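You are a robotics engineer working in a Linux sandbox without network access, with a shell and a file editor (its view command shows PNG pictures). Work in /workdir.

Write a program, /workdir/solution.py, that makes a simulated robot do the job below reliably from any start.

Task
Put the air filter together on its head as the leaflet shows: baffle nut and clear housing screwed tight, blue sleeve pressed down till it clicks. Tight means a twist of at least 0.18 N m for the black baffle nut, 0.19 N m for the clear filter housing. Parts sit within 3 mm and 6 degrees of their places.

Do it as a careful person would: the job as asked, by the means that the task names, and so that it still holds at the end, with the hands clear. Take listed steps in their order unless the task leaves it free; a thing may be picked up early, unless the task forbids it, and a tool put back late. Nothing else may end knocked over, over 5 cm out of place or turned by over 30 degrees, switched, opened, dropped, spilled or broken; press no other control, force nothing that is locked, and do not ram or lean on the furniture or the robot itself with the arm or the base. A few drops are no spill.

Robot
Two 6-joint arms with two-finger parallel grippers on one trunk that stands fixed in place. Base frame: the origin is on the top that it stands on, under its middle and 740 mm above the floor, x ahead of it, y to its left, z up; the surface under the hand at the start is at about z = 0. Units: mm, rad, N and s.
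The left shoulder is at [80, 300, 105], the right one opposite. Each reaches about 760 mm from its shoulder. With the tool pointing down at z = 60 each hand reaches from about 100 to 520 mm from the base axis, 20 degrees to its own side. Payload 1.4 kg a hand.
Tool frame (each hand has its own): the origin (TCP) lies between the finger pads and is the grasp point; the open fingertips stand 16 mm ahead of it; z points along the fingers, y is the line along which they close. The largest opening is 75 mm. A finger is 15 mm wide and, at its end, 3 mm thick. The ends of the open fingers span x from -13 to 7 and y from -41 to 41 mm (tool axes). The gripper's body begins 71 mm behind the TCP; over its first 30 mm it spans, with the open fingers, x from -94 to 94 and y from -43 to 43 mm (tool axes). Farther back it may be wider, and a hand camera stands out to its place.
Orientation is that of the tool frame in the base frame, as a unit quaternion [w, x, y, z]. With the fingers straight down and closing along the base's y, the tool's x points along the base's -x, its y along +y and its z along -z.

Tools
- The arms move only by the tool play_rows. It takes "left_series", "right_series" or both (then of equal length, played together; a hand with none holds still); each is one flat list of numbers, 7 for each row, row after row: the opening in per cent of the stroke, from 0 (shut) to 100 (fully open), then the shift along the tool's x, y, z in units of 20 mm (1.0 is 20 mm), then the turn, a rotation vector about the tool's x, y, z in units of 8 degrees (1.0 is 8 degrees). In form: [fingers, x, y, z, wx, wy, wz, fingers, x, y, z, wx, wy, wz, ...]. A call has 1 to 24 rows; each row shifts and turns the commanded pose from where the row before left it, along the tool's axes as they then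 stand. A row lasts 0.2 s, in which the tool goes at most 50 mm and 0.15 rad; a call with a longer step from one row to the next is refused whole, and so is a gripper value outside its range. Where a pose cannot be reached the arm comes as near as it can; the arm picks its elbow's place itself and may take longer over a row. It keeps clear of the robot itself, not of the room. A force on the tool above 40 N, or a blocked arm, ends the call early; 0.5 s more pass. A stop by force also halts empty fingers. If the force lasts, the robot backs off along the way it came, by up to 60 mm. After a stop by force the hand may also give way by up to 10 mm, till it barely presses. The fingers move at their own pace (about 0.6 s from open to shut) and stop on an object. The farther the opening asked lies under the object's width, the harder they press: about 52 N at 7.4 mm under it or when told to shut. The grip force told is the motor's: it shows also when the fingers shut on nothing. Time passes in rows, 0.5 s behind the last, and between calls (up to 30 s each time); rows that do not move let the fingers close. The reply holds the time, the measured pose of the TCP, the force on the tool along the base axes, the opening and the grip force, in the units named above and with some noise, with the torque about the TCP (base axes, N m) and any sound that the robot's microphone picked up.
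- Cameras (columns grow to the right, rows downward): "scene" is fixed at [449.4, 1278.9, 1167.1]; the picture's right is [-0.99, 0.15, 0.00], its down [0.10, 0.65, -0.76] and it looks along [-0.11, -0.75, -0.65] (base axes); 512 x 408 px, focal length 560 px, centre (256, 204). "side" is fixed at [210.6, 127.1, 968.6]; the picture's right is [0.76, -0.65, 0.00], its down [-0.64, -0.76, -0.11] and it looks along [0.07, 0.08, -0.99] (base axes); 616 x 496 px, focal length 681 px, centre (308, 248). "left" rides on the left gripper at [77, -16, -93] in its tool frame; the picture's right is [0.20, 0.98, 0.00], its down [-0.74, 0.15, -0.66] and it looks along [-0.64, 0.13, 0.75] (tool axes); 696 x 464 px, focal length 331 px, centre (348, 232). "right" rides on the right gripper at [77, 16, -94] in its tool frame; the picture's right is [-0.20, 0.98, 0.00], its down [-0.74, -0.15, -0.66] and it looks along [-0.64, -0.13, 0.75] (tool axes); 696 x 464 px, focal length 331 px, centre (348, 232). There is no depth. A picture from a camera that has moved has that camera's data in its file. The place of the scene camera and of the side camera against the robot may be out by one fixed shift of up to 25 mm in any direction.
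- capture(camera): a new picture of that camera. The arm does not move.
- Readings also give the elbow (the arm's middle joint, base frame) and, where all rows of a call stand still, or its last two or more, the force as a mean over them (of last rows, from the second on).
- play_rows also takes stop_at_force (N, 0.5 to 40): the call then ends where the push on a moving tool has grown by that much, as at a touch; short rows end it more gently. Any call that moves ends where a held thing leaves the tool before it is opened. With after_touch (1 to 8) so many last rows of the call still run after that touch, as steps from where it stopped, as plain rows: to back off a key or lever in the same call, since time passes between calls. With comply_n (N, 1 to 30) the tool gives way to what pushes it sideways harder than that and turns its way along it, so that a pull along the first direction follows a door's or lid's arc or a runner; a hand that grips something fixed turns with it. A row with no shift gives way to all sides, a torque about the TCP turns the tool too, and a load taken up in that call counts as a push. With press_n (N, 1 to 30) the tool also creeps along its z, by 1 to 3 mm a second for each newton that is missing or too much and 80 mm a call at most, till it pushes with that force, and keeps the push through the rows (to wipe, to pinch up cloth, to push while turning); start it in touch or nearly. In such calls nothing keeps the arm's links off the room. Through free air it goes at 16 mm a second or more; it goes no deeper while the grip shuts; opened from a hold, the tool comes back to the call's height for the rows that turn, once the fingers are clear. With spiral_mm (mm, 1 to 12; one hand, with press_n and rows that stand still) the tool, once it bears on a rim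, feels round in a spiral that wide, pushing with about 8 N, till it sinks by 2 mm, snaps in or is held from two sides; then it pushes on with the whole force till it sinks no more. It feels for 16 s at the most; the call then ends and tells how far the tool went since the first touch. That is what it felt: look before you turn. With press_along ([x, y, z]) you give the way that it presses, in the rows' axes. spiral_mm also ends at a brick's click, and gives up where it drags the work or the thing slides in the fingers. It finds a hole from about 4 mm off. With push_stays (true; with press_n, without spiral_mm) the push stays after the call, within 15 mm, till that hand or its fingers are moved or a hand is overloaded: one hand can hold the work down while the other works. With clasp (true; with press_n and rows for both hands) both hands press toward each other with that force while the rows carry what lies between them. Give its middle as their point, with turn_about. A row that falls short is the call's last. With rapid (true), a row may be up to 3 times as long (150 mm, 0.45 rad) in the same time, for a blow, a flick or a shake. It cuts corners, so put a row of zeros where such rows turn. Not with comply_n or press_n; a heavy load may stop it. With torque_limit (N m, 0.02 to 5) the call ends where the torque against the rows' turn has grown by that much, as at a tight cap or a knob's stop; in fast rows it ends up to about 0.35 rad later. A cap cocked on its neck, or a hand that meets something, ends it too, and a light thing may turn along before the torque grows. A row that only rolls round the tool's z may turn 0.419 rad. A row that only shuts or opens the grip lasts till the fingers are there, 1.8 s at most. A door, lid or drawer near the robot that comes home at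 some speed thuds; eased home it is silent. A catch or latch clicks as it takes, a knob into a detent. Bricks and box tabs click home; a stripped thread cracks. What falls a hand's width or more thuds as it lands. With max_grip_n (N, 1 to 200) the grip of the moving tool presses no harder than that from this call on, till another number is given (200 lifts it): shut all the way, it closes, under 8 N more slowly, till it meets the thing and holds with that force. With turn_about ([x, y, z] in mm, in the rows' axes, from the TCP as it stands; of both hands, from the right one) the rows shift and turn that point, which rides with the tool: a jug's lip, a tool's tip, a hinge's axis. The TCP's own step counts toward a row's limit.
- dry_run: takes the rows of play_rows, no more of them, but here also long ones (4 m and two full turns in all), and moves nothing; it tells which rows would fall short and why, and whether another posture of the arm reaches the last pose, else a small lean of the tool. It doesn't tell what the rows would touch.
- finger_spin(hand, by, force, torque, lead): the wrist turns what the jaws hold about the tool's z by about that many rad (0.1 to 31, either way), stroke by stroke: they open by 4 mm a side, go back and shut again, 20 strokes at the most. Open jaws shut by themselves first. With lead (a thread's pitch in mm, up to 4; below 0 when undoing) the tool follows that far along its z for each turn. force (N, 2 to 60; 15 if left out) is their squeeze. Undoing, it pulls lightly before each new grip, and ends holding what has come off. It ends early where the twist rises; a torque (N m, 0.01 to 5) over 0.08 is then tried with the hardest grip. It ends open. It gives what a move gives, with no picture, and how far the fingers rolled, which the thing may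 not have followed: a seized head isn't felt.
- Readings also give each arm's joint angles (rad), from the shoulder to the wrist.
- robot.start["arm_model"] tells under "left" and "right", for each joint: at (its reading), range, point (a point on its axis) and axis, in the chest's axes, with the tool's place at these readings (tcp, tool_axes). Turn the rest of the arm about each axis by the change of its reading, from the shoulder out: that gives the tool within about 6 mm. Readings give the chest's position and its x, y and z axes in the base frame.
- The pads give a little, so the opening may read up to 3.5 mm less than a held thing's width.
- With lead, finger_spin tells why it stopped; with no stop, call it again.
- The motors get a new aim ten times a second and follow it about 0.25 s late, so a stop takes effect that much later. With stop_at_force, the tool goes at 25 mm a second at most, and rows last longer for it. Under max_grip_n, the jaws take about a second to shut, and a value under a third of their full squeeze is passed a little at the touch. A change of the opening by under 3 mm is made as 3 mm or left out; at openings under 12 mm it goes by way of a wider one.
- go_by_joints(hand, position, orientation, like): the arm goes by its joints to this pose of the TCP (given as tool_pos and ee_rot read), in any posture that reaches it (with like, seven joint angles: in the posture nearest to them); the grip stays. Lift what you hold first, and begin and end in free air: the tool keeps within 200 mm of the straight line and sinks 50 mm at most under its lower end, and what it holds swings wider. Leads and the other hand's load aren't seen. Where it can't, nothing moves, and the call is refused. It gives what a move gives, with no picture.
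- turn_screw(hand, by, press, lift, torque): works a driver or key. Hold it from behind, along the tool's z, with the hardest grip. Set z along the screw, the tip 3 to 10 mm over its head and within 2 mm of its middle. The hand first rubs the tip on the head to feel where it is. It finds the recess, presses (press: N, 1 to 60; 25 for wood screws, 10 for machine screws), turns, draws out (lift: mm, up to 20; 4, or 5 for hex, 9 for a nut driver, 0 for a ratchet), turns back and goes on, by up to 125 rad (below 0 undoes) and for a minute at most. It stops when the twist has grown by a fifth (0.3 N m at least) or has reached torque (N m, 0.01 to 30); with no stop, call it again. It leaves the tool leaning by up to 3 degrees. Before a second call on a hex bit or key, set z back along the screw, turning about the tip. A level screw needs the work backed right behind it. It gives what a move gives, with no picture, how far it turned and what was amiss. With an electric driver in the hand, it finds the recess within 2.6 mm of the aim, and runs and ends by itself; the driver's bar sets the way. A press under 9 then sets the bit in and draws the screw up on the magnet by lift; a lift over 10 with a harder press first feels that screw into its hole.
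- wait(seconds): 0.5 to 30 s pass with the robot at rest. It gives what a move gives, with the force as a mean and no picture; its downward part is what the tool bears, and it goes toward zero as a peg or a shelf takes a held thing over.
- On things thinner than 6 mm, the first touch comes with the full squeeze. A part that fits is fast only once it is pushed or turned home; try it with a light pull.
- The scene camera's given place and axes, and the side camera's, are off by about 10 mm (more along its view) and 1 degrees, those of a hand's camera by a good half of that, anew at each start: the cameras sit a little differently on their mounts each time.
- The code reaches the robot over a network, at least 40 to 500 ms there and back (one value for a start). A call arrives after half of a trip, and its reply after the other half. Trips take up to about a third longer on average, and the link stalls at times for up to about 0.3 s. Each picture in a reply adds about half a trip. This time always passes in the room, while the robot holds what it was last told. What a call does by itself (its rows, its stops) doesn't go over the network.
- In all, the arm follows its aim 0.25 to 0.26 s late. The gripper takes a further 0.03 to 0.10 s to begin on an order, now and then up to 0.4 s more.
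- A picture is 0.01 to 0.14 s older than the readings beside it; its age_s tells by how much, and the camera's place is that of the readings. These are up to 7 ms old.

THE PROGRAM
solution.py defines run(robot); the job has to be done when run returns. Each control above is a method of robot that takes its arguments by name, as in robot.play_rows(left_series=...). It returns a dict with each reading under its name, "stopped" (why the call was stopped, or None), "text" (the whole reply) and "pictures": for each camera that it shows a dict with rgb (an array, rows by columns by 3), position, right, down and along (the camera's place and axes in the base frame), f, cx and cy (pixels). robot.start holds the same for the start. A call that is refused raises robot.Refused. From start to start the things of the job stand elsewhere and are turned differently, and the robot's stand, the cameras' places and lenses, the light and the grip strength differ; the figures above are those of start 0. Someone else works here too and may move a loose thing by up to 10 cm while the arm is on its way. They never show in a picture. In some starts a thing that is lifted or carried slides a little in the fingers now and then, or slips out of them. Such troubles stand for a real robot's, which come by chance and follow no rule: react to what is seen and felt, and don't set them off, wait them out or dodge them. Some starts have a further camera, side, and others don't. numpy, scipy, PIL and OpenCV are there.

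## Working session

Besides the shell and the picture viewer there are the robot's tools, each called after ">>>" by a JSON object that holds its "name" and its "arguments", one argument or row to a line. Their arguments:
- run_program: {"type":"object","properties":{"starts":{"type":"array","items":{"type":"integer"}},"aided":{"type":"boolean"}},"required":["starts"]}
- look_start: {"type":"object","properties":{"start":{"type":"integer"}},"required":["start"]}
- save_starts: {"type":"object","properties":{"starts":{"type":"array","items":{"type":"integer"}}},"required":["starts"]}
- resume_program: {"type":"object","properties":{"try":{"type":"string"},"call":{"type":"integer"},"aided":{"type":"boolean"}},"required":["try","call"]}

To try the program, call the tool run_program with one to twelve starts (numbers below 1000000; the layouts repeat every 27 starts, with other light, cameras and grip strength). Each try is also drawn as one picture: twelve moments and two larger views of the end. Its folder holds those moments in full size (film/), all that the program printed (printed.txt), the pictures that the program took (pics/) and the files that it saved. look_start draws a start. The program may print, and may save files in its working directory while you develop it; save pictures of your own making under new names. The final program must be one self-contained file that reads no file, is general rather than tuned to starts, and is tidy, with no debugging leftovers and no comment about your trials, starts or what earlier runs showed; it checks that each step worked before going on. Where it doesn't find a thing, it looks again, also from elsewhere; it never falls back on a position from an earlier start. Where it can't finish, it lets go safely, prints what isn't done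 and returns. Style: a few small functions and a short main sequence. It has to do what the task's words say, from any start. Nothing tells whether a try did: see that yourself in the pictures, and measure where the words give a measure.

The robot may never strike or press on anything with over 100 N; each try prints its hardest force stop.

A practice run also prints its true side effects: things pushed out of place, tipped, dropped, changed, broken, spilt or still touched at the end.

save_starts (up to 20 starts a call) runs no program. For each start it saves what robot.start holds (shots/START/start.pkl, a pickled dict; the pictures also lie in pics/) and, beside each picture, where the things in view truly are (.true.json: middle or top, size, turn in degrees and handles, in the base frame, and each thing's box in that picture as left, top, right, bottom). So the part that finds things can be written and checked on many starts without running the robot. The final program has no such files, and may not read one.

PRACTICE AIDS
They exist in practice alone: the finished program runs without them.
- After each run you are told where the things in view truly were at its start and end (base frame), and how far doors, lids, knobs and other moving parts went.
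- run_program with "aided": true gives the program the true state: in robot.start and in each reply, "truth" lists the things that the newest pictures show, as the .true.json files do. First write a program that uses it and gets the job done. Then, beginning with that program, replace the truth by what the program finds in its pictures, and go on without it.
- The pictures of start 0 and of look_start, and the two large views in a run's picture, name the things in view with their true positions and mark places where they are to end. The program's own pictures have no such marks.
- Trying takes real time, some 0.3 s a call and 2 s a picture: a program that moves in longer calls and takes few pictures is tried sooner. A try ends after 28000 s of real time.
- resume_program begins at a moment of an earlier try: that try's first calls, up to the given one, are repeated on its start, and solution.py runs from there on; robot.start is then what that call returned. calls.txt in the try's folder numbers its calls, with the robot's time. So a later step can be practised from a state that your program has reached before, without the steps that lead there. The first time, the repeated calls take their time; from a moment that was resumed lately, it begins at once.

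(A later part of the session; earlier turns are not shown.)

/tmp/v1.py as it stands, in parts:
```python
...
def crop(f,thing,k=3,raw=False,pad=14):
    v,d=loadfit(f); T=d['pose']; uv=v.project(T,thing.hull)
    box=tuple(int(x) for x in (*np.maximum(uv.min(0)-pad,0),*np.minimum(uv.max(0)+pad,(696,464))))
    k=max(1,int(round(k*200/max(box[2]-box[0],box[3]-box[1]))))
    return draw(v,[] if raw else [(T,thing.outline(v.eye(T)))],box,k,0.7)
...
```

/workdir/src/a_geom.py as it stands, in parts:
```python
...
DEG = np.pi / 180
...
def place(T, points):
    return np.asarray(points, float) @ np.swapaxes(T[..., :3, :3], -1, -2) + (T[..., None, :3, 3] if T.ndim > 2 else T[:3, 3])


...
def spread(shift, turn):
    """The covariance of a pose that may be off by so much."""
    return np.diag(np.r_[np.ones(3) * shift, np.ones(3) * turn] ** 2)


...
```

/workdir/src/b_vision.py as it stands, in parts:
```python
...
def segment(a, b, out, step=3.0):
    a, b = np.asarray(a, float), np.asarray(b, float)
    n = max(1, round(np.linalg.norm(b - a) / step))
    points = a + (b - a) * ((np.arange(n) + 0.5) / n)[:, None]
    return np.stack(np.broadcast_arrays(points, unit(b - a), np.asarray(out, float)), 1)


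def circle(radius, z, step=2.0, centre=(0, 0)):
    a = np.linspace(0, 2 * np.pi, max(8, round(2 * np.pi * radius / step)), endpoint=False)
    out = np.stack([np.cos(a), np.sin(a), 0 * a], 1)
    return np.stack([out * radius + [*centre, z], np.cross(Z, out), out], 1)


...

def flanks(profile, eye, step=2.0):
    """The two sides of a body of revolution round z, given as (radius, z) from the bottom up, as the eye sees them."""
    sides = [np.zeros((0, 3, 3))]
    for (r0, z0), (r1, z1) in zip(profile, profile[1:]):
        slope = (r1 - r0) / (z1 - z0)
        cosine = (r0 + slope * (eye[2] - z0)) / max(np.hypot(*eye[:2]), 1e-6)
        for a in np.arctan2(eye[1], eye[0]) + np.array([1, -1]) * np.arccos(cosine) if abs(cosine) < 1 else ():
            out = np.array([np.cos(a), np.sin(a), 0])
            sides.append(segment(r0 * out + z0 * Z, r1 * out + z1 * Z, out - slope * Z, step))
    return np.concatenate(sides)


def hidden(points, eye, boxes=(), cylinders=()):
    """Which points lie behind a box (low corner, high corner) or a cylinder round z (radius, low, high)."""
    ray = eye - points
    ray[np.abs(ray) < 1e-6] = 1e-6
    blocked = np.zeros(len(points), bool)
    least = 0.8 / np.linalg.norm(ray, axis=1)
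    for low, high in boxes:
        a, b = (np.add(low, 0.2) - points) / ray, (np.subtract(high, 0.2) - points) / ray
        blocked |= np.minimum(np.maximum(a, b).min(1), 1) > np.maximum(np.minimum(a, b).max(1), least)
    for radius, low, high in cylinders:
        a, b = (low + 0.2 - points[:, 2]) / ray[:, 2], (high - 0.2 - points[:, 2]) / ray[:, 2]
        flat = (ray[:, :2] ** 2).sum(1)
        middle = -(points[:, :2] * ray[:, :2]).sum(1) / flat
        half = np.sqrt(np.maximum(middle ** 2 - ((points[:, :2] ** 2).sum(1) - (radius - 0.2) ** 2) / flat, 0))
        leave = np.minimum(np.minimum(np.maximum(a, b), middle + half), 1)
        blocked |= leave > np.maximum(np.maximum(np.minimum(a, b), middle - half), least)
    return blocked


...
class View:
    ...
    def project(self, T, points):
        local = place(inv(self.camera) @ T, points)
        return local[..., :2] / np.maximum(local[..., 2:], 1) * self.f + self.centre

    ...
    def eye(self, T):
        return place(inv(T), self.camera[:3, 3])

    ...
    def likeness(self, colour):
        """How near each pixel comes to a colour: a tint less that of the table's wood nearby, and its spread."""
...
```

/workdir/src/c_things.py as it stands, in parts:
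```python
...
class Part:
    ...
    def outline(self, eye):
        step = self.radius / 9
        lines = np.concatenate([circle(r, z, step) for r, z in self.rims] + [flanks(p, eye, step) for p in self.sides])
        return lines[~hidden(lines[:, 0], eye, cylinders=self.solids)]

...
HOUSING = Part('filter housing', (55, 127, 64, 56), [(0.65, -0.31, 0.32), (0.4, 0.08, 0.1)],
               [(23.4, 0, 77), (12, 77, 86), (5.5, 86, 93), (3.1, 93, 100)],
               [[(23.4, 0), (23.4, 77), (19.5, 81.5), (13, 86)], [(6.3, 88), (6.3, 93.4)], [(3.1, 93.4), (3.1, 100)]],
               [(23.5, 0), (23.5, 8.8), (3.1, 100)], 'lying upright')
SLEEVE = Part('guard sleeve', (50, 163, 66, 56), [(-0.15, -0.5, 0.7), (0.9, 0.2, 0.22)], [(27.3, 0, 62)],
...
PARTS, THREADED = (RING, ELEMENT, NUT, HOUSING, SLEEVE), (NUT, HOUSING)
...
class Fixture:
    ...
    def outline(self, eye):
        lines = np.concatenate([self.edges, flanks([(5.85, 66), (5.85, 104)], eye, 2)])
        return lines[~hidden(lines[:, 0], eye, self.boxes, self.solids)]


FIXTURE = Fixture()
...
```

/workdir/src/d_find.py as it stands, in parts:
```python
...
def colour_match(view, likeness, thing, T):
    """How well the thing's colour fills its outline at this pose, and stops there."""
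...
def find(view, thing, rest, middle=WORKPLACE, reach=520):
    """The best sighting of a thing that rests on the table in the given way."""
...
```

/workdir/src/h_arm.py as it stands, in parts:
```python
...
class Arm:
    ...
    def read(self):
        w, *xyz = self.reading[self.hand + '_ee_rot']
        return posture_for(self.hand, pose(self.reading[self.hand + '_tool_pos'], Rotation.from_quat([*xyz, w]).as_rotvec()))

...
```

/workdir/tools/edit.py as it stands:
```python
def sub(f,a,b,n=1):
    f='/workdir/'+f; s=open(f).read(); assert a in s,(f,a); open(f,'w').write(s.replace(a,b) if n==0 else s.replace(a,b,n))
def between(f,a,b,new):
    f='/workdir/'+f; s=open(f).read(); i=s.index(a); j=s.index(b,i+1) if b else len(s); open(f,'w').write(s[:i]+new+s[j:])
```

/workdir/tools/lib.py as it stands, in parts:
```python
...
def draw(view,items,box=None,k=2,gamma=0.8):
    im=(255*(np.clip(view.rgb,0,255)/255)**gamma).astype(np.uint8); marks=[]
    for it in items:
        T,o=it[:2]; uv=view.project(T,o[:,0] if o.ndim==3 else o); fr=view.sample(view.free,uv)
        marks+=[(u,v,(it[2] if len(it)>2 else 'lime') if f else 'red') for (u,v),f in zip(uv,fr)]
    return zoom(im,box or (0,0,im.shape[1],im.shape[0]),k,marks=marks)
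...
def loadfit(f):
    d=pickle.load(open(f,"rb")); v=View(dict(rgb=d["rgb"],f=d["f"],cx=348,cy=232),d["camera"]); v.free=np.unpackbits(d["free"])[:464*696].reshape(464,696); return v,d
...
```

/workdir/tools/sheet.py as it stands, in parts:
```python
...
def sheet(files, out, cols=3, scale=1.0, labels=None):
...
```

```bash
cd /workdir; cat src/z_main.py tools/devhooks.py tools/build.py tools/lg tools/lib.py /tmp/v1.py /tmp/t1.py
```

```text
# ---------------------------------------------------------------- the job

def mount(arm, part):
    """Do whatever the part needs next, until it is fast and seen to be home."""
    fasten = {NUT: screw_tight, HOUSING: screw_tight, SLEEVE: press_home}.get(part)
    fast, arm.sounds = fasten is None, ''
    for _ in range(30):
        try:
            if arm.other.load:
                set_down(arm.other, free_spots(arm, part))
            elif arm.load:
                insert(arm)
            elif part in arm.places:
                fetch(arm, part)
            elif (height := inspect(arm, part)) is None:
                search(arm, part)
            elif fast and abs(height - part.seat) < 3:
                return
            elif fasten and height < part.caught:
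                fast = fasten(arm, part)
            else:
                take_off_head(arm, part, height)
        except (Trouble, arm.robot.Refused) as trouble:
            print(f'{part.name}: {trouble}')
            note('TROUBLE', part.name, trouble)  #DEV
    raise Trouble(f'the {part.name} could not be mounted')


def clear_away(arm):
    """Set down what the hand still holds, and raise it."""
    try:
        if arm.load:
            set_down(arm, free_spots(arm, arm.load))
        if arm.awake:
            arm.travel(HIGH)
    except (Trouble, arm.robot.Refused) as trouble:
        print(f'The {arm.hand} hand stays where it is: {trouble}')


def run(robot):
    places, to_do = {}, list(PARTS)
    left, right = Arm(robot, 'left', places), Arm(robot, 'right', places)
    left.other, right.other = right, left
    try:
        if not resumed(left, to_do):  #DEV
            wake(left)
            survey(left)
            checkpoint('survey', left)  #DEV
        while to_do:
            _NOW[0] = PARTS.index(to_do[0])  #DEV
            mount(left, to_do[0])
            to_do.pop(0)
            _NOW[0] += 1; checkpoint('done_' + PARTS[_NOW[0] - 1].name.split()[-1], left)  #DEV
    except (Trouble, robot.Refused) as trouble:
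        print(f'Giving up, as {trouble}. Not done:', ', '.join(part.name for part in to_do))
    clear_away(right)
    clear_away(left)

import pickle as _pk, os as _os, time as _time
np.set_printoptions(precision=2, suppress=True, linewidth=200)
_NOW = [0]; _LOG = [None]; _N = [0]; _CALLS = [0]
def note(*a):
    if _LOG[0] is None: _LOG[0] = open('log.txt', 'w')
    print(*a, file=_LOG[0], flush=True)
def trace(arm, control, arguments):
    _CALLS[0] += 1
    r, h = arm.reading, arm.hand; T = arm.tool
    opts = ' '.join(f'{k}={np.round(v, 2)}' for k, v in arguments.items() if 'series' not in k and k not in ('hand', 'press_along', 'turn_about'))
    n = sum(len(v) // 7 for k, v in arguments.items() if 'series' in k)
    extra = {k: v for k, v in r.items() if k not in ('t', 'text', 'stopped', 'pictures', 'truth') and not k.startswith(('left_', 'right_', 'chest')) and 'joints allow' not in k}
    held = ''
    if arm.load is not None and FIXTURE in arm.places and arm.belief.P[HEAD, HEAD].any():
        rel = inv(arm.where(HEAD)) @ arm.where(HELD)
        if np.hypot(*rel[:2, 3]) < 30: held = 'rel %s' % rel[:3, 3].round(1)
    note(f'#{_CALLS[0]} t={r["t"]:.0f} {h[0]} {control[:6]}{n} {opts}', T[:3, 3].round(1), held, 'F', *r[h + '_force'], 'M', *r[h + '_moment'], 'op', r[h + '_opening'], r[h + '_finger_force'], (r['stopped'] or '')[:110], extra or '')
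    if control != 'play_rows':
        note('   TEXT', ' | '.join(l for l in r['text'].split('\n') if not l.startswith(('left_', 'right_', 'chest', 't:')) and 'joints allow' not in l))
def sketch(view, thing, prior, fit):
    _os.makedirs('fits', exist_ok=True)
    im = cv2.resize(view.rgb.astype(np.uint8), None, fx=2, fy=2, interpolation=cv2.INTER_CUBIC)
    for T, c in ((prior, (255, 0, 255)), (fit.pose, (0, 255, 0))):
        uv = view.project(T, thing.outline(view.eye(T))[:, 0])
        for u, f in zip(uv, view.sample(view.free, uv)):
            if np.abs(u).max() < 3000: cv2.circle(im, tuple(int(round(2 * k + .5)) for k in u), 1, c if f else (255, 0, 0), -1 if c[1] else 1) if c[1] else cv2.circle(im, tuple(int(round(2 * k + .5)) for k in u), 0, c, -1)
    name = f'fits/{_CALLS[0]:03d}_{_N[0]:03d}_{thing.name.split()[-1]}'; _N[0] += 1
    cv2.imwrite(name + '.jpg', im[..., ::-1], [1, 90])
    _pk.dump(dict(rgb=view.rgb.astype(np.uint8), f=view.f, camera=view.camera, free=np.packbits(view.free), prior=prior, pose=fit.pose, share=fit.share), open(name + '.pkl', 'wb')) if KEEP[0] else None
KEEP = [True]
def _things(): return {t.name if hasattr(t, 'name') else 'leaflet': t for t in (*PARTS, FIXTURE, LEAFLET)}
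def checkpoint(tag, left, **more):
    names = {id(t): n for n, t in _things().items()}
    arms = [dict(belief=a.belief.__dict__, aperture=a.aperture, load=a.load and a.load.name, **{k: v for k, v in a.__dict__.items() if k in ('awake',)}) for a in (left, left.other)]
    _pk.dump(dict(arms=arms, places={names[id(t)]: T for t, T in left.places.items()}, mounted=[p.name for p in FIXTURE.mounted], calls=_CALLS[0], now=_NOW[0], more=more), open(f'ck_{tag}.pkl', 'wb'))
    note('CHECKPOINT', tag, 'call', _CALLS[0])
def restore(path, left):
    d, things = _pk.load(open(path, 'rb')), _things()
    left.places.update({things[n]: T for n, T in d['places'].items()})
    _NOW[0] = d.get('now', len(d['mounted'])); FIXTURE.mounted = tuple(things[n] for n in d['mounted']); _CALLS[0] = d['calls']
    for a, s in zip((left, left.other), d['arms']):
        a.belief.__dict__.update(s.pop('belief')); a.load = things.get(s.pop('load')); a.__dict__.update(s)
    return d['more']
def resumed(left, to_do):
    if left.robot.start['t'] > 1 and _os.path.exists('/workdir/resume.txt'):
        restore(open('/workdir/resume.txt').read().strip(), left); del to_do[:_NOW[0]]; return True
import sys,glob
dev='final' not in sys.argv
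parts=[open(f).read() for f in sorted(glob.glob('/workdir/src/[a-y]_*.py'))]
extra=[a for a in sys.argv[1:] if a.endswith('.py')]
s=''.join(parts)+(open('/workdir/tools/devhooks.py').read() if dev else '')+''.join(open(f).read() for f in (extra or ['/workdir/src/z_main.py']))
if not dev: s=''.join(l for l in s.splitlines(True) if '#DEV' not in l)
open('/workdir/solution.py','w').write(s); compile(s,'solution.py','exec'); print(len(s.splitlines()),'lines')
#!/bin/bash
# lg [dir] [from-pattern] : show a log compactly
d=${1:-$(ls -d /workdir/runs/* | tail -1)}; [ "$d" = . ] && d=$(ls -d /workdir/runs/* | tail -1)
echo $d; sed -n "/${2:-CHECKPOINT survey}/,\$p" $d/log.txt | sed -E 's/ +/ /g; s/\[ /[/g; s/ \]/]/g; s/play_r/p/; s/measure (filter|swirl|baffle|guard) /m /' | cut -c1-${W:-210}
import glob,sys,pickle,json
sys.path[:0]=['/workdir/tools']
for _f in sorted(glob.glob('/workdir/src/[a-y]_*.py')): exec(compile(open(_f).read(),_f,'exec'))
from common import start, truth
from zoom import zoom
from sheet import sheet
from PIL import Image
np.set_printoptions(precision=2,suppress=True,linewidth=170)
def loadpic(path):
    p=json.load(open(path[:-4]+'.json')); p['rgb']=np.array(Image.open(path).convert('RGB')); return p
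def draw(view,items,box=None,k=2,gamma=0.8):
    im=(255*(np.clip(view.rgb,0,255)/255)**gamma).astype(np.uint8); marks=[]
    for it in items:
        T,o=it[:2]; uv=view.project(T,o[:,0] if o.ndim==3 else o); fr=view.sample(view.free,uv)
        marks+=[(u,v,(it[2] if len(it)>2 else 'lime') if f else 'red') for (u,v),f in zip(uv,fr)]
    return zoom(im,box or (0,0,im.shape[1],im.shape[0]),k,marks=marks)
def toolpose(r,h):
    q=r[h+'_ee_rot']; return pose(r[h+'_tool_pos'],Rotation.from_quat([q[1],q[2],q[3],q[0]]).as_rotvec())
NAMES={'white swirl ring':RING,'bronze filter element':ELEMENT,'black baffle nut':NUT,'clear filter housing':HOUSING,'blue guard sleeve':SLEEVE}
def snaps(d,h='left'): return [pickle.load(open(f,'rb')) for f in sorted(glob.glob(f'{d}/snap_{h}_*.pkl'))]
def survey_views(d):
    S=snaps(d); ms=[fit_mount(s['pic'],s['r']['left_opening'],1) for s in S[:3]]; m=max(ms,key=lambda m:m[1])[0]
    return [hand_view(s['pic'],toolpose(s['r'],'left'),m,s['r']['left_opening'],1) if s['cam']=='left' else View(s['pic']) for s in S[3:]],ms
def true_pose(t):
    p=NAMES[t['name']]
    if t['tilt']<45: return pose(np.array(t['centre'])-p.height/2*Z)
    a=np.array([np.cos(t['yaw']*DEG),np.sin(t['yaw']*DEG),0]); return frame(np.array(t['centre'])-50*a,a,Z)

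def true_pose(t):
    p=NAMES[t['name']]
    if t['tilt']<45: return pose(np.array(t['centre'])-p.height/2*Z)
    y=(t['yaw']+SIGN*90)*DEG; a=np.array([np.cos(y),np.sin(y),0]); return frame(np.array(t['centre'])-50*a,a,Z)
SIGN=-1
def note(*a): pass
def trace(*a): pass
def sketch(*a): pass
def checkpoint(*a,**k): pass
_CALLS=[0]
def loadfit(f):
    d=pickle.load(open(f,"rb")); v=View(dict(rgb=d["rgb"],f=d["f"],cx=348,cy=232),d["camera"]); v.free=np.unpackbits(d["free"])[:464*696].reshape(464,696); return v,d
FIX={0:(262,118,46),1:(286,127,90),2:(325,128,45),3:(359,155,45),4:(362,164,45),5:(262,72,45),6:(362,155,45),7:(350,162,45),8:(297,95,45),9:(345,140,45),10:(280,175,45),11:(362,165,45),12:(360,157,45),13:(297,90,45),14:(322,115,45),15:(345,205,45),16:(360,130,45),17:(330,180,45),18:(345,150,45),19:(363,161,45),20:(365,155,45),21:(250,95,90),22:(292,89,45),23:(350,205,45),24:(378,178,45),25:(369,173,45),26:(400,10,0)}
class FakeRobot:
    def __init__(s,n): s.start=start(n)
def fake(n):
    tr=truth(n); L=tr['filter leaflet']; F=FIXTURE; F.mounted=(); x,y,a=FIX[n%27]
    places={LEAFLET:on_table([*L['centre'][:2],L['yaw']*DEG])@LEAFLET_FACE,F:on_table([x,y,a*DEG])}
    for k,p in NAMES.items():
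        T=true_pose(tr[k]); places[p]=T if p is not HOUSING else on_table([*tr[k]['centre'][:2],(tr[k]['yaw']-90)*DEG])@p.rests[0]
    r=FakeRobot(n); a,b=Arm(r,'left',places),Arm(r,'right',places); a.other,b.other=b,a
    return a,b,F
def teleport(arm,q):
    T=tool_at(arm.hand,np.array(q)); x,y,z,w=Rotation.from_matrix(T[:3,:3]).as_quat()
    arm.reading=dict(arm.reading); arm.reading[arm.hand+'_tool_pos']=T[:3,3]; arm.reading[arm.hand+'_ee_rot']=[w,x,y,z]
exec(open('/workdir/tools/lib.py').read())
def crop(f,thing,k=3,raw=False,pad=14):
    v,d=loadfit(f); T=d['pose']; uv=v.project(T,thing.hull)
    box=tuple(int(x) for x in (*np.maximum(uv.min(0)-pad,0),*np.minimum(uv.max(0)+pad,(696,464))))
    k=max(1,int(round(k*200/max(box[2]-box[0],box[3]-box[1]))))
    return draw(v,[] if raw else [(T,thing.outline(v.eye(T)))],box,k,0.7)
if __name__=='__main__':
    thing={p.name.split()[-1]:p for p in (*PARTS,FIXTURE)}
    sheet([crop(f,thing[f[:-4].split('_')[-1]],float(sys.argv[2])) for f in sys.argv[3:]],'view/s.png',int(sys.argv[1]),1.0,[f.split('/')[1][:14]+' '+f.split('/')[-1][:-4] for f in sys.argv[3:]])
exec(open('/workdir/tools/lib.py').read())
import time
for n in (eval(sys.argv[1])):
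    a,b,F=fake(n); teleport(a,HIGH); line=f'{n:2d}'; t0=time.time()
    for part in PARTS:
        m=plan_move(a,part,[a]); tag=''
        if m.merit==-np.inf: teleport(b,HIGH); m=plan_move(a,part,[a,b]); tag='R'+m.arm.hand[0]
        line+=f' | {m.merit:5.1f} {m.tilt/DEG:4.0f} '+tag+('via'+('L' if m.spot[2,2]==0 else 'U') if m.spot is not None else '    ')
        del a.places[part]; on_head(part,True)
        if part in PARTS[2:]:
            t,s,l=plan_stroke(a,part,raised(a.places[F],part.seat+1)); line+=f' ({t/DEG:.0f},{l/DEG:.0f})'
    print(line,'%.0fs'%(time.time()-t0),flush=True)
```

```bash
cd /workdir; for d in runs/020_*; do echo $d; ls $d/fits/*housing.pkl | wc -l; grep -E "PLAN|TROUBLE" $d/log.txt | cut -c1-150 | head -20; done
```

```text
runs/020_start216
21
PLAN swirl ring -3.2 left tilt 7 
PLAN filter element -2.4 left tilt 7 
PLAN baffle nut -2.5 left tilt 7 
PLAN filter housing -6.6 left tilt 90 [[ -0.37  -0.93   0.  ]
PLAN filter housing -3.3 left tilt 55 
PLAN guard sleeve -4.3 left tilt 22 
runs/020_start217
1
PLAN swirl ring -3.3 left tilt 15 
TROUBLE swirl ring it has been moved
PLAN swirl ring -3.3 left tilt 15 
TROUBLE swirl ring it is no longer in sight
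PLAN swirl ring -3.4 left tilt 7 
TROUBLE swirl ring it has been moved
PLAN swirl ring -3.4 left tilt 7 
TROUBLE swirl ring it has been moved
PLAN swirl ring -3.4 left tilt 7 
TROUBLE swirl ring it has been moved
PLAN swirl ring -3.4 left tilt 7 
TROUBLE swirl ring it has been moved
PLAN swirl ring -3.4 left tilt 7 
TROUBLE swirl ring it has been moved
PLAN swirl ring -3.4 left tilt 7 
TROUBLE swirl ring it has been moved
PLAN swirl ring -3.4 left tilt 7 
TROUBLE swirl ring it has been moved
PLAN swirl ring -3.4 left tilt 7 
TROUBLE swirl ring it has been moved
runs/020_start220
22
PLAN swirl ring -3.3 left tilt 15 
PLAN filter element -2.5 left tilt 15 
PLAN baffle nut -2.7 left tilt 22 
TROUBLE baffle nut it has been moved
PLAN baffle nut -2.7 left tilt 22 
TROUBLE baffle nut it stands elsewhere
PLAN baffle nut -2.7 left tilt 22 
PLAN filter housing -7.0 left tilt 90 [[  0.85   0.52   0.  ]
PLAN filter housing -2.9 left tilt 55 
PLAN guard sleeve -2.7 left tilt 30 
runs/020_start224
31
PLAN swirl ring -3.3 left tilt 7 
PLAN filter element -2.4 left tilt 7 
PLAN baffle nut -2.5 left tilt 7 
TROUBLE baffle nut it has been moved
PLAN baffle nut -2.5 left tilt 7 
TROUBLE baffle nut it stands elsewhere
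PLAN baffle nut -2.9 left tilt 15 
PLAN filter housing -5.0 left tilt -45 [[  0.     0.     1.  ]
TROUBLE filter housing it is no longer in sight
PLAN filter housing -5.1 left tilt -45 [[  0.     0.     1.  ]
TROUBLE filter housing it is no longer in sight
PLAN filter housing -5.1 left tilt -45 [[  0.     0.     1.  ]
TROUBLE filter housing it is no longer in sight
PLAN filter housing -5.0 left tilt -45 [[  0.     0.     1.  ]
TROUBLE filter housing it is no longer in sight
PLAN filter housing -7.3 left tilt -55 [[ -0.38   0.93   0.  ]
TROUBLE filter housing it is no longer in sight
PLAN filter housing -5.6 left tilt -45 [[  0.09  -1.     0.  ]
TROUBLE filter housing it is no longer in sight
PLAN filter housing -5.1 left tilt -45 [[  0.     0.     1.  ]
runs/020_start228
25
PLAN swirl ring -3.3 left tilt 15 
PLAN filter element -2.5 left tilt 15 
TROUBLE filter element it slipped out of the fingers
PLAN filter element -3.9 left tilt -77 
TROUBLE filter element it is nowhere to be seen
PLAN baffle nut -2.6 left tilt 15 
PLAN filter housing -10.1 left tilt 115 [[  0.98  -0.21   0.  ]
TROUBLE filter housing it stands elsewhere
PLAN filter housing -5.3 left tilt -45 [[  0.     0.     1.  ]
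TROUBLE filter housing it stands elsewhere
PLAN filter housing -10.2 left tilt 115 [[ -0.38   0.92   0.  ]
PLAN filter housing -3.6 left tilt 77 
TROUBLE filter housing it is no longer in sight
PLAN filter housing -3.5 left tilt 77 
PLAN guard sleeve -2.7 left tilt 30 
runs/020_start231
16
PLAN swirl ring -3.2 left tilt 0 
PLAN filter element -2.4 left tilt 7 
PLAN baffle nut -2.5 left tilt 7 
PLAN filter housing -2.9 left tilt 65 
PLAN guard sleeve -2.6 left tilt 22 
```

```bash
cd /workdir; W=220 tools/lg runs/020_start228 "CHECKPOINT done_nut" | head -120
```

```text
runs/020_start228
CHECKPOINT done_nut call 238
PLAN filter housing -10.1 left tilt 115 [[0.98 -0.21 0.]
 [292.53 508.26 23.4]]
#239 t=432 l p1 max_grip_n=60 [327.6 152.2 201.2] F 2.2 -0.5 1.8 M -0.02 0.03 0.02 op 64.4 0.1 
travel left [1.08 0.43 1.45 1.3 2.17 0.82] 2 short 0
#240 t=435 l p13 [279.8 28. 100.7] F -2.0 3.9 -0.8 M -0.06 0.06 0.04 op 64.4 0.0 
 sight filter housing 0.47 [343.23 49.13 23.73] 0.0
 m housing share 0.66 [-0.9 0.18 -2.41 1.68 0.12 0.01] chi 0
 at filter housing [294.5 58.76 23.4]
TROUBLE filter housing it stands elsewhere
PLAN filter housing -5.3 left tilt -45 [[0. 0. 1.]
 [388.98 366.8 0.]]
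#242 t=436 l p1 max_grip_n=60 [279.4 27.9 100.] F -1.6 3.5 -1.1 M -0.05 0.04 0.03 op 64.4 0.1 
travel left [1.21 -0.29 2.33 0.62 2.21 0.84] 2 short 0
#243 t=438 l p5 [226.2 71.8 87.4] F 1.6 -2.9 1.8 M 0.02 0.07 -0.04 op 64.4 0.2 
 sight filter housing 0.49 [283.65 60.64 20.96] 0.0
 m housing share 0.58 [2.37 0.08 0.92 -0.6 0.4 0.33] chi 2
 at filter housing [333.8 51.45 23.4]
TROUBLE filter housing it stands elsewhere
PLAN filter housing -10.2 left tilt 115 [[-0.38 0.92 0.]
 [429.39 396.89 23.4]]
#245 t=439 l p1 max_grip_n=60 [227.2 71.1 88.5] F 0.6 -1.8 1.4 M 0.02 0.0 0.01 op 64.4 0.1 
travel left [1.05 0.48 1.38 1.32 2.17 0.82] 2 short 0
#246 t=441 l p5 [292.7 24.6 102.7] F -2.3 5.1 -1.4 M 0.01 -0.05 -0.04 op 64.4 0.1 
 sight filter housing 0.46 [280.33 62.29 24.62] 0.0
 m housing share 0.66 [-0.89 0.09 0.21 -0.08 0.01 0.06] chi 1
 at filter housing [329.58 52.02 23.4]
#248 t=443 l p4 [316.8 42.1 53.7] F 1.7 -1.0 1.4 M 0.05 -0.03 0.03 op 64.4 0.1 
 m housing share 0.61 [-0.66 -0.03 0.17 -0. -0.09 -0.01] chi 0
#250 t=444 l p2 [325.4 48.3 36.6] F 0.0 -1.0 2.0 M 0.06 0.01 0.03 op 64.4 0.1 
#251 t=445 l p1 [325.7 46.6 35.2] F -2.6 3.9 -0.4 M -0.01 -0.04 0.04 op 64.4 0.1 
 m housing share 0.61 [0.03 -0.07 -0.16 0.07 -0.07 -0.01] chi 0
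#253 t=446 l p1 [329.6 48.6 31.1] F -0.3 0.1 1.6 M 0.04 -0.02 0.03 op 64.4 0.0 
#254 t=447 l p1 [329.6 48.4 30.4] F -2.9 3.6 4.7 M -0.18 0.07 0.03 op 64.3 0.1 
#255 t=447 l p1 [330. 48.7 30.4] F -3.1 1.5 4.8 M -0.14 -0.03 -0.05 op 64.3 0.1 
#256 t=449 l p1 max_grip_n=45 [330.1 49.3 27.8] F -3.1 3.2 -0.5 M 0.03 -0.05 0.02 op 46.1 40.9 
#257 t=450 l p1 [329.6 49. 34.5] F 0.8 0.0 -3.9 M -0.02 -0.04 -0.01 op 46.1 41.3 
#258 t=451 l p4 [288.7 24.7 100.4] F 0.4 0.1 -2.1 M 0.0 -0.02 -0.07 op 46.1 40.9 
 m housing share 0.53 [-0.29 0.12 0.45 0.22 0.26 0.01] chi 0
 m housing share 0.52 [-0.29 0.13 0.47 0.22 0.27 0.01] chi 0
travel left [-0.3 0.24 1.75 0.99 2.02 1.67] 4 short 0
#260 t=457 l p24 [451.3 374.1 138.5] F -3.3 -0.4 -1.3 M -0.04 0.04 -0.07 op 46.1 41.2 
#261 t=458 l p3 [407.1 441.6 79.4] F 1.7 0.9 1.4 M 0.01 0.07 -0.01 op 46.1 40.2 
 m housing share 0.60 [0.04 0.02 0.08 0.02 0.05 0.] chi 0
 m housing share 0.71 [-0.27 0.01 -9.25 0.03 0.32 0.] chi 3
 SLID [-0.57 0.09 -8.81 0. 0.01 -0.]
#263 t=460 l p3 [405.5 453.1 41.] F 0.1 -0.6 0.4 M -0.02 0.04 0.02 op 46.1 41.7 
#264 t=462 l p8 press_n=2 [405.6 453.2 33.6] F 0.5 -0.4 1.6 M -0.04 0.01 -0.01 op 46.1 40.9 
#265 t=463 l p1 max_grip_n=60 [405.5 453.4 32.8] F -2.0 -1.0 -0.5 M -0.07 0.02 -0.02 op 65.1 0.0 
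way out [23.11 19.97 13.29] [7.12 5.44 1.27]
#266 t=464 l p4 [405.6 416.6 101.6] F -0.1 0.8 -2.2 M 0.02 -0.04 -0.04 op 65.1 0.1 
PLAN filter housing -3.6 left tilt 77 
#267 t=465 l p1 max_grip_n=60 [405.7 416.5 101.7] F 0.2 1.0 -1.8 M -0.05 -0.01 -0.04 op 65.1 0.0 
travel left [-0.66 0.49 1.31 1.4 1.35 1.3] 2 short 0
#268 t=467 l p7 [398.4 466.7 115.8] F -3.0 -4.0 -1.4 M 0.05 0.02 0.05 op 65.1 0.1 
 sight filter housing 0.38 [432.7 392.17 23.03] 0.0
TROUBLE filter housing it is no longer in sight
travel left [-0.32 0.25 1.86 1.43 0.64 1.47] 2 short 0
#270 t=470 l p8 [363.9 233.8 160.3] F -0.6 -0.2 0.0 M 0.1 0.05 -0.02 op 65.1 0.1 
 m head share 0.85 [0.8 1.04 -1.46 0.34 -0.04 0.05] chi 2
INSPECT filter housing 0.14 [-0.2 0.09 55.72 0.06 -0.13 -0.] colour 0.46
travel left [0.05 0.06 1.88 1.33 0.85 1.28] 4 short 0
#272 t=472 l p7 [305.5 145. 169.5] F -2.6 -1.3 -1.5 M -0.02 0.0 0.07 op 65.1 0.0 
 sight filter housing 0.10 [91.97 249.38 32.14] 0.0
travel left [-0.03 0.05 1.71 1.35 1.06 1.29] 2 short 0
#274 t=474 l p3 [343.9 189.4 181.1] F 0.8 -0.5 -1.2 M -0.06 -0.03 -0.06 op 65.1 0.1 
 sight filter housing 0.14 [87.29 255.33 23.42] 0.0
travel left [0.4 0.19 1.67 1.04 0.94 1.1] 2 short 0
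#276 t=477 l p6 [326.4 47.2 167.3] F -2.8 0.3 -0.6 M 0.13 0.04 0.08 op 65.1 0.1 
 sight filter housing 0.00 0.0
travel left [0.75 -0.96 2.23 1.43 1.44 1.42] 2 short 0
#278 t=479 l p8 [103.1 174.9 171.6] F -0.8 -1.5 1.9 M -0.01 0.0 0.0 op 65.1 0.0 
 sight filter housing 0.24 [35.02 408.25 24.22] 0.0
travel left [0.78 -0.56 2.34 0.82 1.08 1.41] 2 short 0
#280 t=482 l p4 [140.3 60.5 157.9] F -0.4 0.5 2.7 M 0.1 -0.02 0.06 op 65.1 0.1 
 sight filter housing 0.00 [71.95 170.66 22.69] 0.0
travel left [0.18 0.06 1.78 0.77 1.36 1.6] 2 short 0
#282 t=485 l p10 [442.7 147. 166.9] F -4.1 0.9 -2.7 M 0.02 -0.06 -0.06 op 65.1 0.0 
 sight filter housing 0.00 0.0
travel left [-0.12 -0.32 1.91 1.26 1.53 1.67] 2 short 0
#284 t=488 l p6 [321.4 280.5 182.6] F 3.5 -0.6 1.9 M -0.01 -0.05 -0.01 op 65.1 0.1 
 sight filter housing 0.25 [428.57 418.97 10.32] 0.0
travel left [0.42 0.29 1.61 0.63 1.23 1.67] 2 short 0
#286 t=492 l p9 [448.9 17.8 159.7] F -5.4 1.6 -1.5 M 0.03 0.03 0.01 op 65.1 0.0 
 sight filter housing 0.00 0.0
travel left [0.67 0.42 1.61 0.54 0.87 1.81] 2 short 0
#288 t=494 l p5 [348.8 -105.4 152.3] F 0.6 0.1 2.6 M 0.08 0.01 0.0 op 65.1 0.0 
 sight filter housing 0.00 0.0
travel left [0.86 0.38 1.65 0.75 0.75 1.71] 4 short 0
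#290 t=496 l p5 [224.5 -120.7 151.5] F -4.0 3.2 -1.6 M 0.08 -0.01 0.03 op 65.1 0.1 
 sight filter housing 0.11 [80. -284.58 28.35] 0.0
travel left [-0.11 0.05 1.72 0.89 1.49 1.75] 4 short 0
#292 t=501 l p16 [468.1 281.5 174.9] F 4.2 -0.1 1.9 M -0.04 -0.02 0.02 op 65.1 0.0 
 sight filter housing 0.54 [432.95 394.32 21.38] 0.0
travel left [-0.45 -0.1 1.76 1.2 1.73 1.8] 2 short 0
#294 t=503 l p6 [356.1 427.5 171.8] F 3.2 1.2 2.3 M -0.02 -0.04 0.05 op 65.1 0.1 
 sight filter housing 0.06 [87.28 403.78 26.22] 0.0
travel left [-0.93 -0.41 1.94 1.42 1.66 1.74] 2 short 0
#296 t=506 l p5 [207.7 453. 180.3] F 0.6 1.2 1.5 M 0.08 -0.01 0.09 op 65.1 0.0 
 sight filter housing 0.25 [-105.42 174.83 26.17] 0.0
travel left [-0.57 0.1 1.75 0.74 1.33 1.67] 2 short 0
#298 t=509 l p8 [455.5 452. 167.5] F -2.8 -2.4 -1.9 M -0.02 0.06 0.0 op 65.1 0.0 
 sight filter housing 0.63 [432.84 392.98 22.91] 0.0
 m housing share 0.74 [0.13 0.02 -0.32 -0. -0.16 -0.03] chi 0
 at filter housing [413.5 438.51 23.4]
PLAN filter housing -3.5 left tilt 77 
#300 t=511 l p1 max_grip_n=60 [455.8 452.2 167.2] F -2.5 -1.2 -1.0 M -0.02 0.09 0.02 op 65.1 0.1 
travel left [-0.65 0.49 1.32 1.39 1.35 1.32] 2 short 0
#301 t=513 l p6 [406.8 462.5 115.4] F -4.8 -4.1 -2.6 M -0.04 -0.06 0.05 op 65.1 0.2 
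 sight filter housing 0.57 [432.53 393.72 22.35] 0.0
 m housing share 0.71 [0.74 -0.02 -0.15 -0.01 -0.07 0.08] chi 0
 at filter housing [413.52 439.59 23.4]
#303 t=515 l p4 [406.6 451.5 60.1] F -0.9 0.5 1.6 M -0.03 0.02 -0.06 op 65.1 0.0 
#304 t=516 l p1 [409.4 449.7 58.5] F -2.1 -1.0 -0.1 M -0.04 -0.03 -0.04 op 65.1 0.0 
 m housing share 0.77 [0.38 -0.15 -1.55 0.11 -0.04 -0.] chi 1
#306 t=517 l p2 [411.9 447.4 38.6] F -0.5 0.3 1.1 M -0.01 0.02 -0.04 op 65.1 0.1 
#307 t=518 l p1 [410.9 445.6 37.2] F 0.4 1.5 0.8 M -0.03 0.0 -0.08 op 65.1 0.1 
#308 t=518 l p1 [410.9 445.2 37.8] F 2.4 2.1 -1.0 M 0.0 -0.01 -0.04 op 65.1 0.0 
 m housing share 0.75 [-0.44 0.33 -0.28 0.02 -0.12 -0.04] chi 1
```

```bash
cd /workdir; cat > /tmp/v2.py <<'E'
exec(open('/tmp/v1.py').read().split("if __name__")[0])
thing={p.name.split()[-1]:p for p in (*PARTS,FIXTURE)}
fs=sys.argv[3:]
ims=[];names=[]
for f in fs:
    t=thing[f[:-4].split('_')[-1]]
    ims+=[crop(f,t,float(sys.argv[2]),True),crop(f,t,float(sys.argv[2]))]; names+=[f.split('/')[1][:14]+' '+f.split('/')[-1][:-4]]*2
sheet(ims,'view/s.png',int(sys.argv[1]),1.0,names)
E
ls runs/020_start228/fits/*housing.pkl runs/020_start224/fits/*housing.pkl | xargs -n1 basename | tr '\n' ' '; python3 /tmp/v2.py 4 2.2 runs/020_start228/fits/{241,247,302,305}_*housing.pkl
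```

```text
025_007_housing.pkl 194_061_housing.pkl 210_062_housing.pkl 215_064_housing.pkl 217_065_housing.pkl 222_067_housing.pkl 250_068_housing.pkl 255_070_housing.pkl 257_071_housing.pkl 262_073_housing.pkl 264_074_housing.pkl 269_076_housing.pkl 297_077_housing.pkl 302_079_housing.pkl 304_080_housing.pkl 309_082_housing.pkl 319_083_housing.pkl 322_084_housing.pkl 325_085_housing.pkl 328_086_housing.pkl 331_087_housing.pkl 336_089_housing.pkl 338_090_housing.pkl 343_092_housing.pkl 345_093_housing.pkl 348_094_housing.pkl 351_095_housing.pkl 356_097_housing.pkl 362_098_housing.pkl 367_100_housing.pkl 369_101_housing.pkl 025_007_housing.pkl 241_063_housing.pkl 244_064_housing.pkl 247_065_housing.pkl 249_066_housing.pkl 252_067_housing.pkl 259_068_housing.pkl 259_069_housing.pkl 262_070_housing.pkl 262_071_housing.pkl 271_073_housing.pkl 299_074_housing.pkl 302_075_housing.pkl 305_076_housing.pkl 309_077_housing.pkl 316_078_housing.pkl 316_079_housing.pkl 318_080_housing.pkl 318_081_housing.pkl 322_083_housing.pkl 322_084_housing.pkl 324_086_housing.pkl 324_087_housing.pkl 334_090_housing.pkl 376_093_housing.pkl 
```

View /workdir/view/s.png

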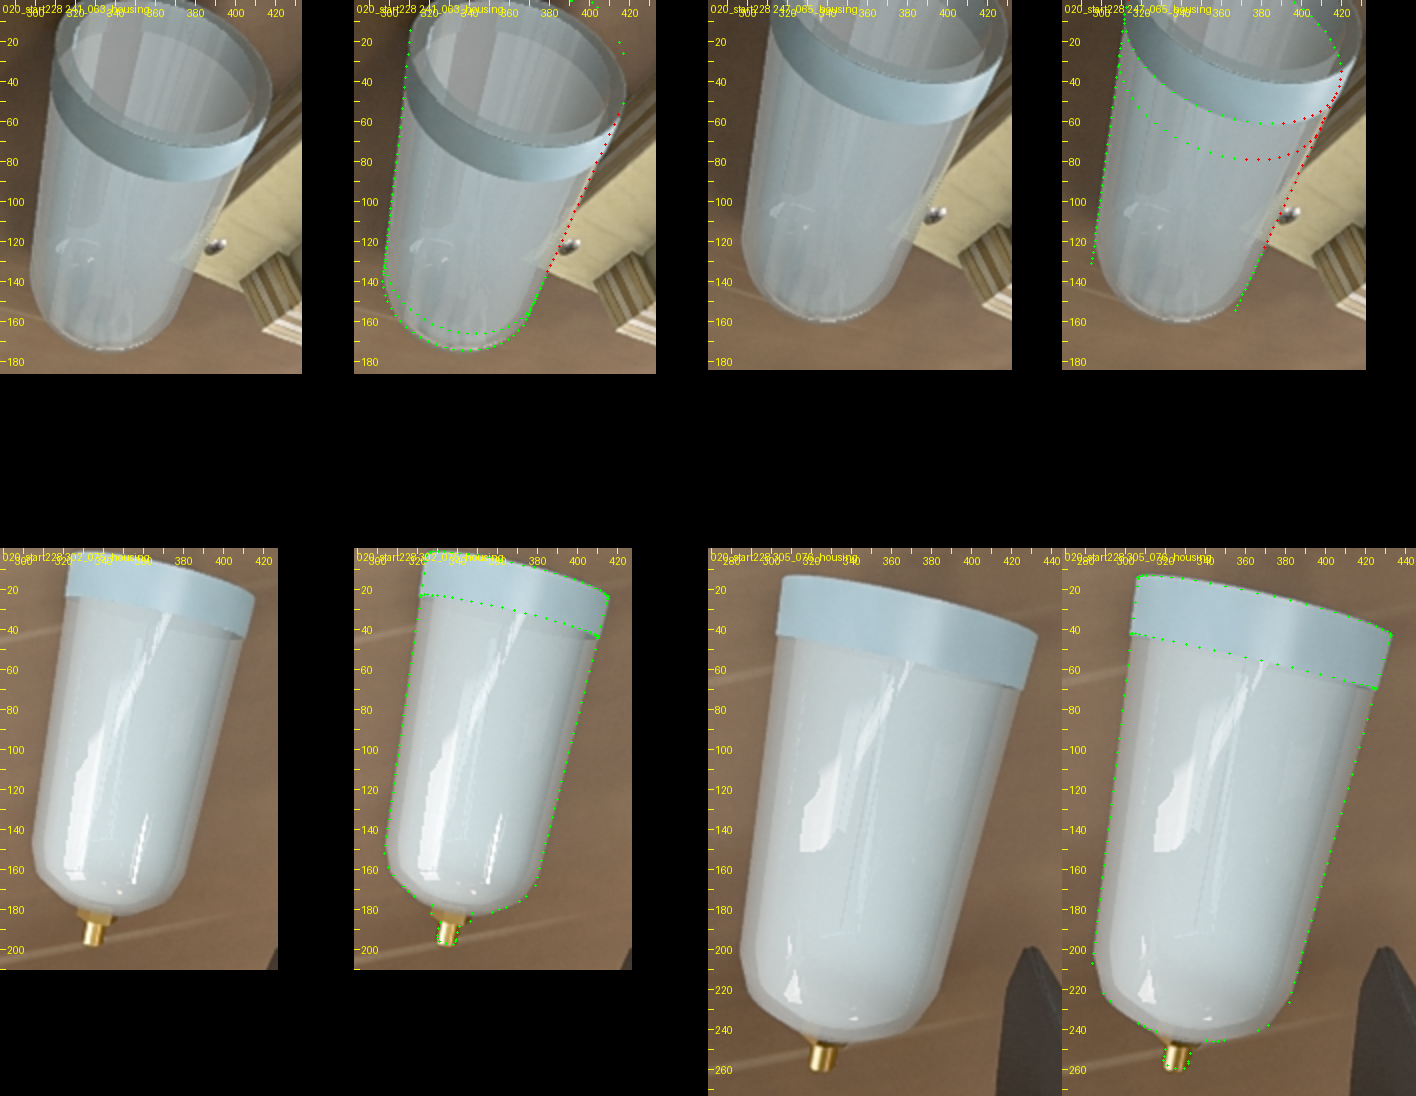

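```bash
cd /workdir; cat > /tmp/e.py <<'E'
exec(open('/workdir/tools/edit.py').read())
between('src/b_vision.py','def flanks(','def hidden(','''def flanks(profile, eye, step=2.0):
    """The silhouette that the eye sees of a body of revolution round z, given as (radius, z) from the bottom up."""
    lines, slopes = [np.zeros((0, 3, 3))], [(r1 - r0) / (z1 - z0) for (r0, z0), (r1, z1) in itertools.pairwise(profile)]
    for (r0, z0), (r1, z1), slope in zip(profile, profile[1:], slopes):
        cosine = (r0 + slope * (eye[2] - z0)) / max(np.hypot(*eye[:2]), 1e-6)
        for a in np.arctan2(eye[1], eye[0]) + np.array([1, -1]) * np.arccos(cosine) if abs(cosine) < 1 else ():
            out = np.array([np.cos(a), np.sin(a), 0])
            lines.append(segment(r0 * out + z0 * Z, r1 * out + z1 * Z, out - slope * Z, step))
    for corner, pair in zip(profile[1:], itertools.pairwise(slopes)):
        rim = circle(*corner, step)
        below, above = (((eye - rim[:, 0]) * (rim[:, 2] - slope * Z)).sum(1) > 0 for slope in pair)
        lines.append(rim[below != above])
    return np.concatenate(lines)


''')
sub('src/c_things.py',"[(23.5, 0), (23.5, 8.8), (3.1, 100)]","[(23.5, 0), (20.3, 0), (23.5, 8.8), (3.1, 100)]")
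sub('src/c_things.py',"(19.5, 81.5), (13, 86)]","(19.5, 81.5), (13, 86), (6, 88)]")
E
cat tools/edit.py; python3 /tmp/e.py; sed -n 25,45p src/b_vision.py
cat > /tmp/t2.py <<'E'
exec(open('/tmp/v1.py').read().split("if __name__")[0])
ims=[];names=[]
for f in sys.argv[1:]:
    v,d=loadfit(f); c=place(d['pose'],50*Z)
    s=find(v,HOUSING,HOUSING.rests[0],c,180); T=s.pose
    fit=v.fit(T,HOUSING.outline,T,spread(1,1*DEG),(2,))
    print(f,'%.2f share %.2f colour %.2f'%(s.score,fit.share,colour_match(v,v.likeness(HOUSING.colour),HOUSING,T)),place(T,50*Z),T[:3,2])
    uv=v.project(T,HOUSING.hull); box=tuple(int(x) for x in (*np.maximum(uv.min(0)-24,0),*np.minimum(uv.max(0)+24,(696,464))))
    ims.append(draw(v,[(T,HOUSING.outline(v.eye(T)))],box,2,0.7)); names.append(f[-22:])
sheet(ims,'view/s.png',4,1.0,names)
E
python3 /tmp/t2.py runs/020_start228/fits/{241,244,247,249,252,302}_*housing.pkl runs/020_start224/fits/{194,215,222,255,262,269}_*housing.pkl
```

```text
def sub(f,a,b,n=1):
    f='/workdir/'+f; s=open(f).read(); assert a in s,(f,a); open(f,'w').write(s.replace(a,b) if n==0 else s.replace(a,b,n))
def between(f,a,b,new):
    f='/workdir/'+f; s=open(f).read(); i=s.index(a); j=s.index(b,i+1) if b else len(s); open(f,'w').write(s[:i]+new+s[j:])
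    """The silhouette that the eye sees of a body of revolution round z, given as (radius, z) from the bottom up."""
    lines, slopes = [np.zeros((0, 3, 3))], [(r1 - r0) / (z1 - z0) for (r0, z0), (r1, z1) in itertools.pairwise(profile)]
    for (r0, z0), (r1, z1), slope in zip(profile, profile[1:], slopes):
        cosine = (r0 + slope * (eye[2] - z0)) / max(np.hypot(*eye[:2]), 1e-6)
        for a in np.arctan2(eye[1], eye[0]) + np.array([1, -1]) * np.arccos(cosine) if abs(cosine) < 1 else ():
            out = np.array([np.cos(a), np.sin(a), 0])
            lines.append(segment(r0 * out + z0 * Z, r1 * out + z1 * Z, out - slope * Z, step))
    for corner, pair in zip(profile[1:], itertools.pairwise(slopes)):
        rim = circle(*corner, step)
        below, above = (((eye - rim[:, 0]) * (rim[:, 2] - slope * Z)).sum(1) > 0 for slope in pair)
        lines.append(rim[below != above])
    return np.concatenate(lines)


def hidden(points, eye, boxes=(), cylinders=()):
    """Which points lie behind a box (low corner, high corner) or a cylinder round z (radius, low, high)."""
    ray = eye - points
    ray[np.abs(ray) < 1e-6] = 1e-6
    blocked = np.zeros(len(points), bool)
    least = 0.8 / np.linalg.norm(ray, axis=1)
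    for low, high in boxes:
runs/020_start228/fits/241_063_housing.pkl 0.42 share 0.65 colour 0.43 [296.66  58.2   24.67] [-0.98  0.18  0.04]
runs/020_start228/fits/244_064_housing.pkl 0.46 share 0.55 colour 0.66 [327.81  53.08  17.43] [ 0.97 -0.17 -0.15]
runs/020_start228/fits/247_065_housing.pkl 0.08 share 0.20 colour 0.15 [336.8   51.18  24.17] [-0.98  0.17  0.04]
runs/020_start228/fits/249_066_housing.pkl 0.20 share 0.33 colour 0.36 [296.7   55.75  23.96] [-0.99  0.11  0.03]
runs/020_start228/fits/252_067_housing.pkl 0.34 share 0.55 colour 0.40 [301.51  58.26  20.57] [-0.97  0.21 -0.07]
runs/020_start228/fits/302_075_housing.pkl 0.55 share 0.70 colour 0.62 [413.17 439.8   22.56] [-0.39  0.92  0.  ]
runs/020_start224/fits/194_061_housing.pkl 0.34 share 0.56 colour 0.37 [276.54 -90.04  24.49] [ 0.75 -0.66  0.02]
runs/020_start224/fits/215_064_housing.pkl 0.36 share 0.56 colour 0.41 [276.16 -89.67  24.75] [ 0.75 -0.66  0.02]
runs/020_start224/fits/222_067_housing.pkl 0.41 share 0.83 colour 0.24 [259.65 -74.78  24.33] [-0.75  0.67 -0.01]
runs/020_start224/fits/255_070_housing.pkl 0.65 share 0.80 colour 0.64 [259.88 -74.98  24.04] [-0.75  0.67 -0.01]
runs/020_start224/fits/262_073_housing.pkl 0.70 share 0.85 colour 0.69 [259.21 -74.34  24.12] [-0.75  0.67 -0.02]
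runs/020_start224/fits/269_076_housing.pkl 0.60 share 0.81 colour 0.56 [259.97 -75.35  23.45] [-0.75  0.67 -0.01]
```

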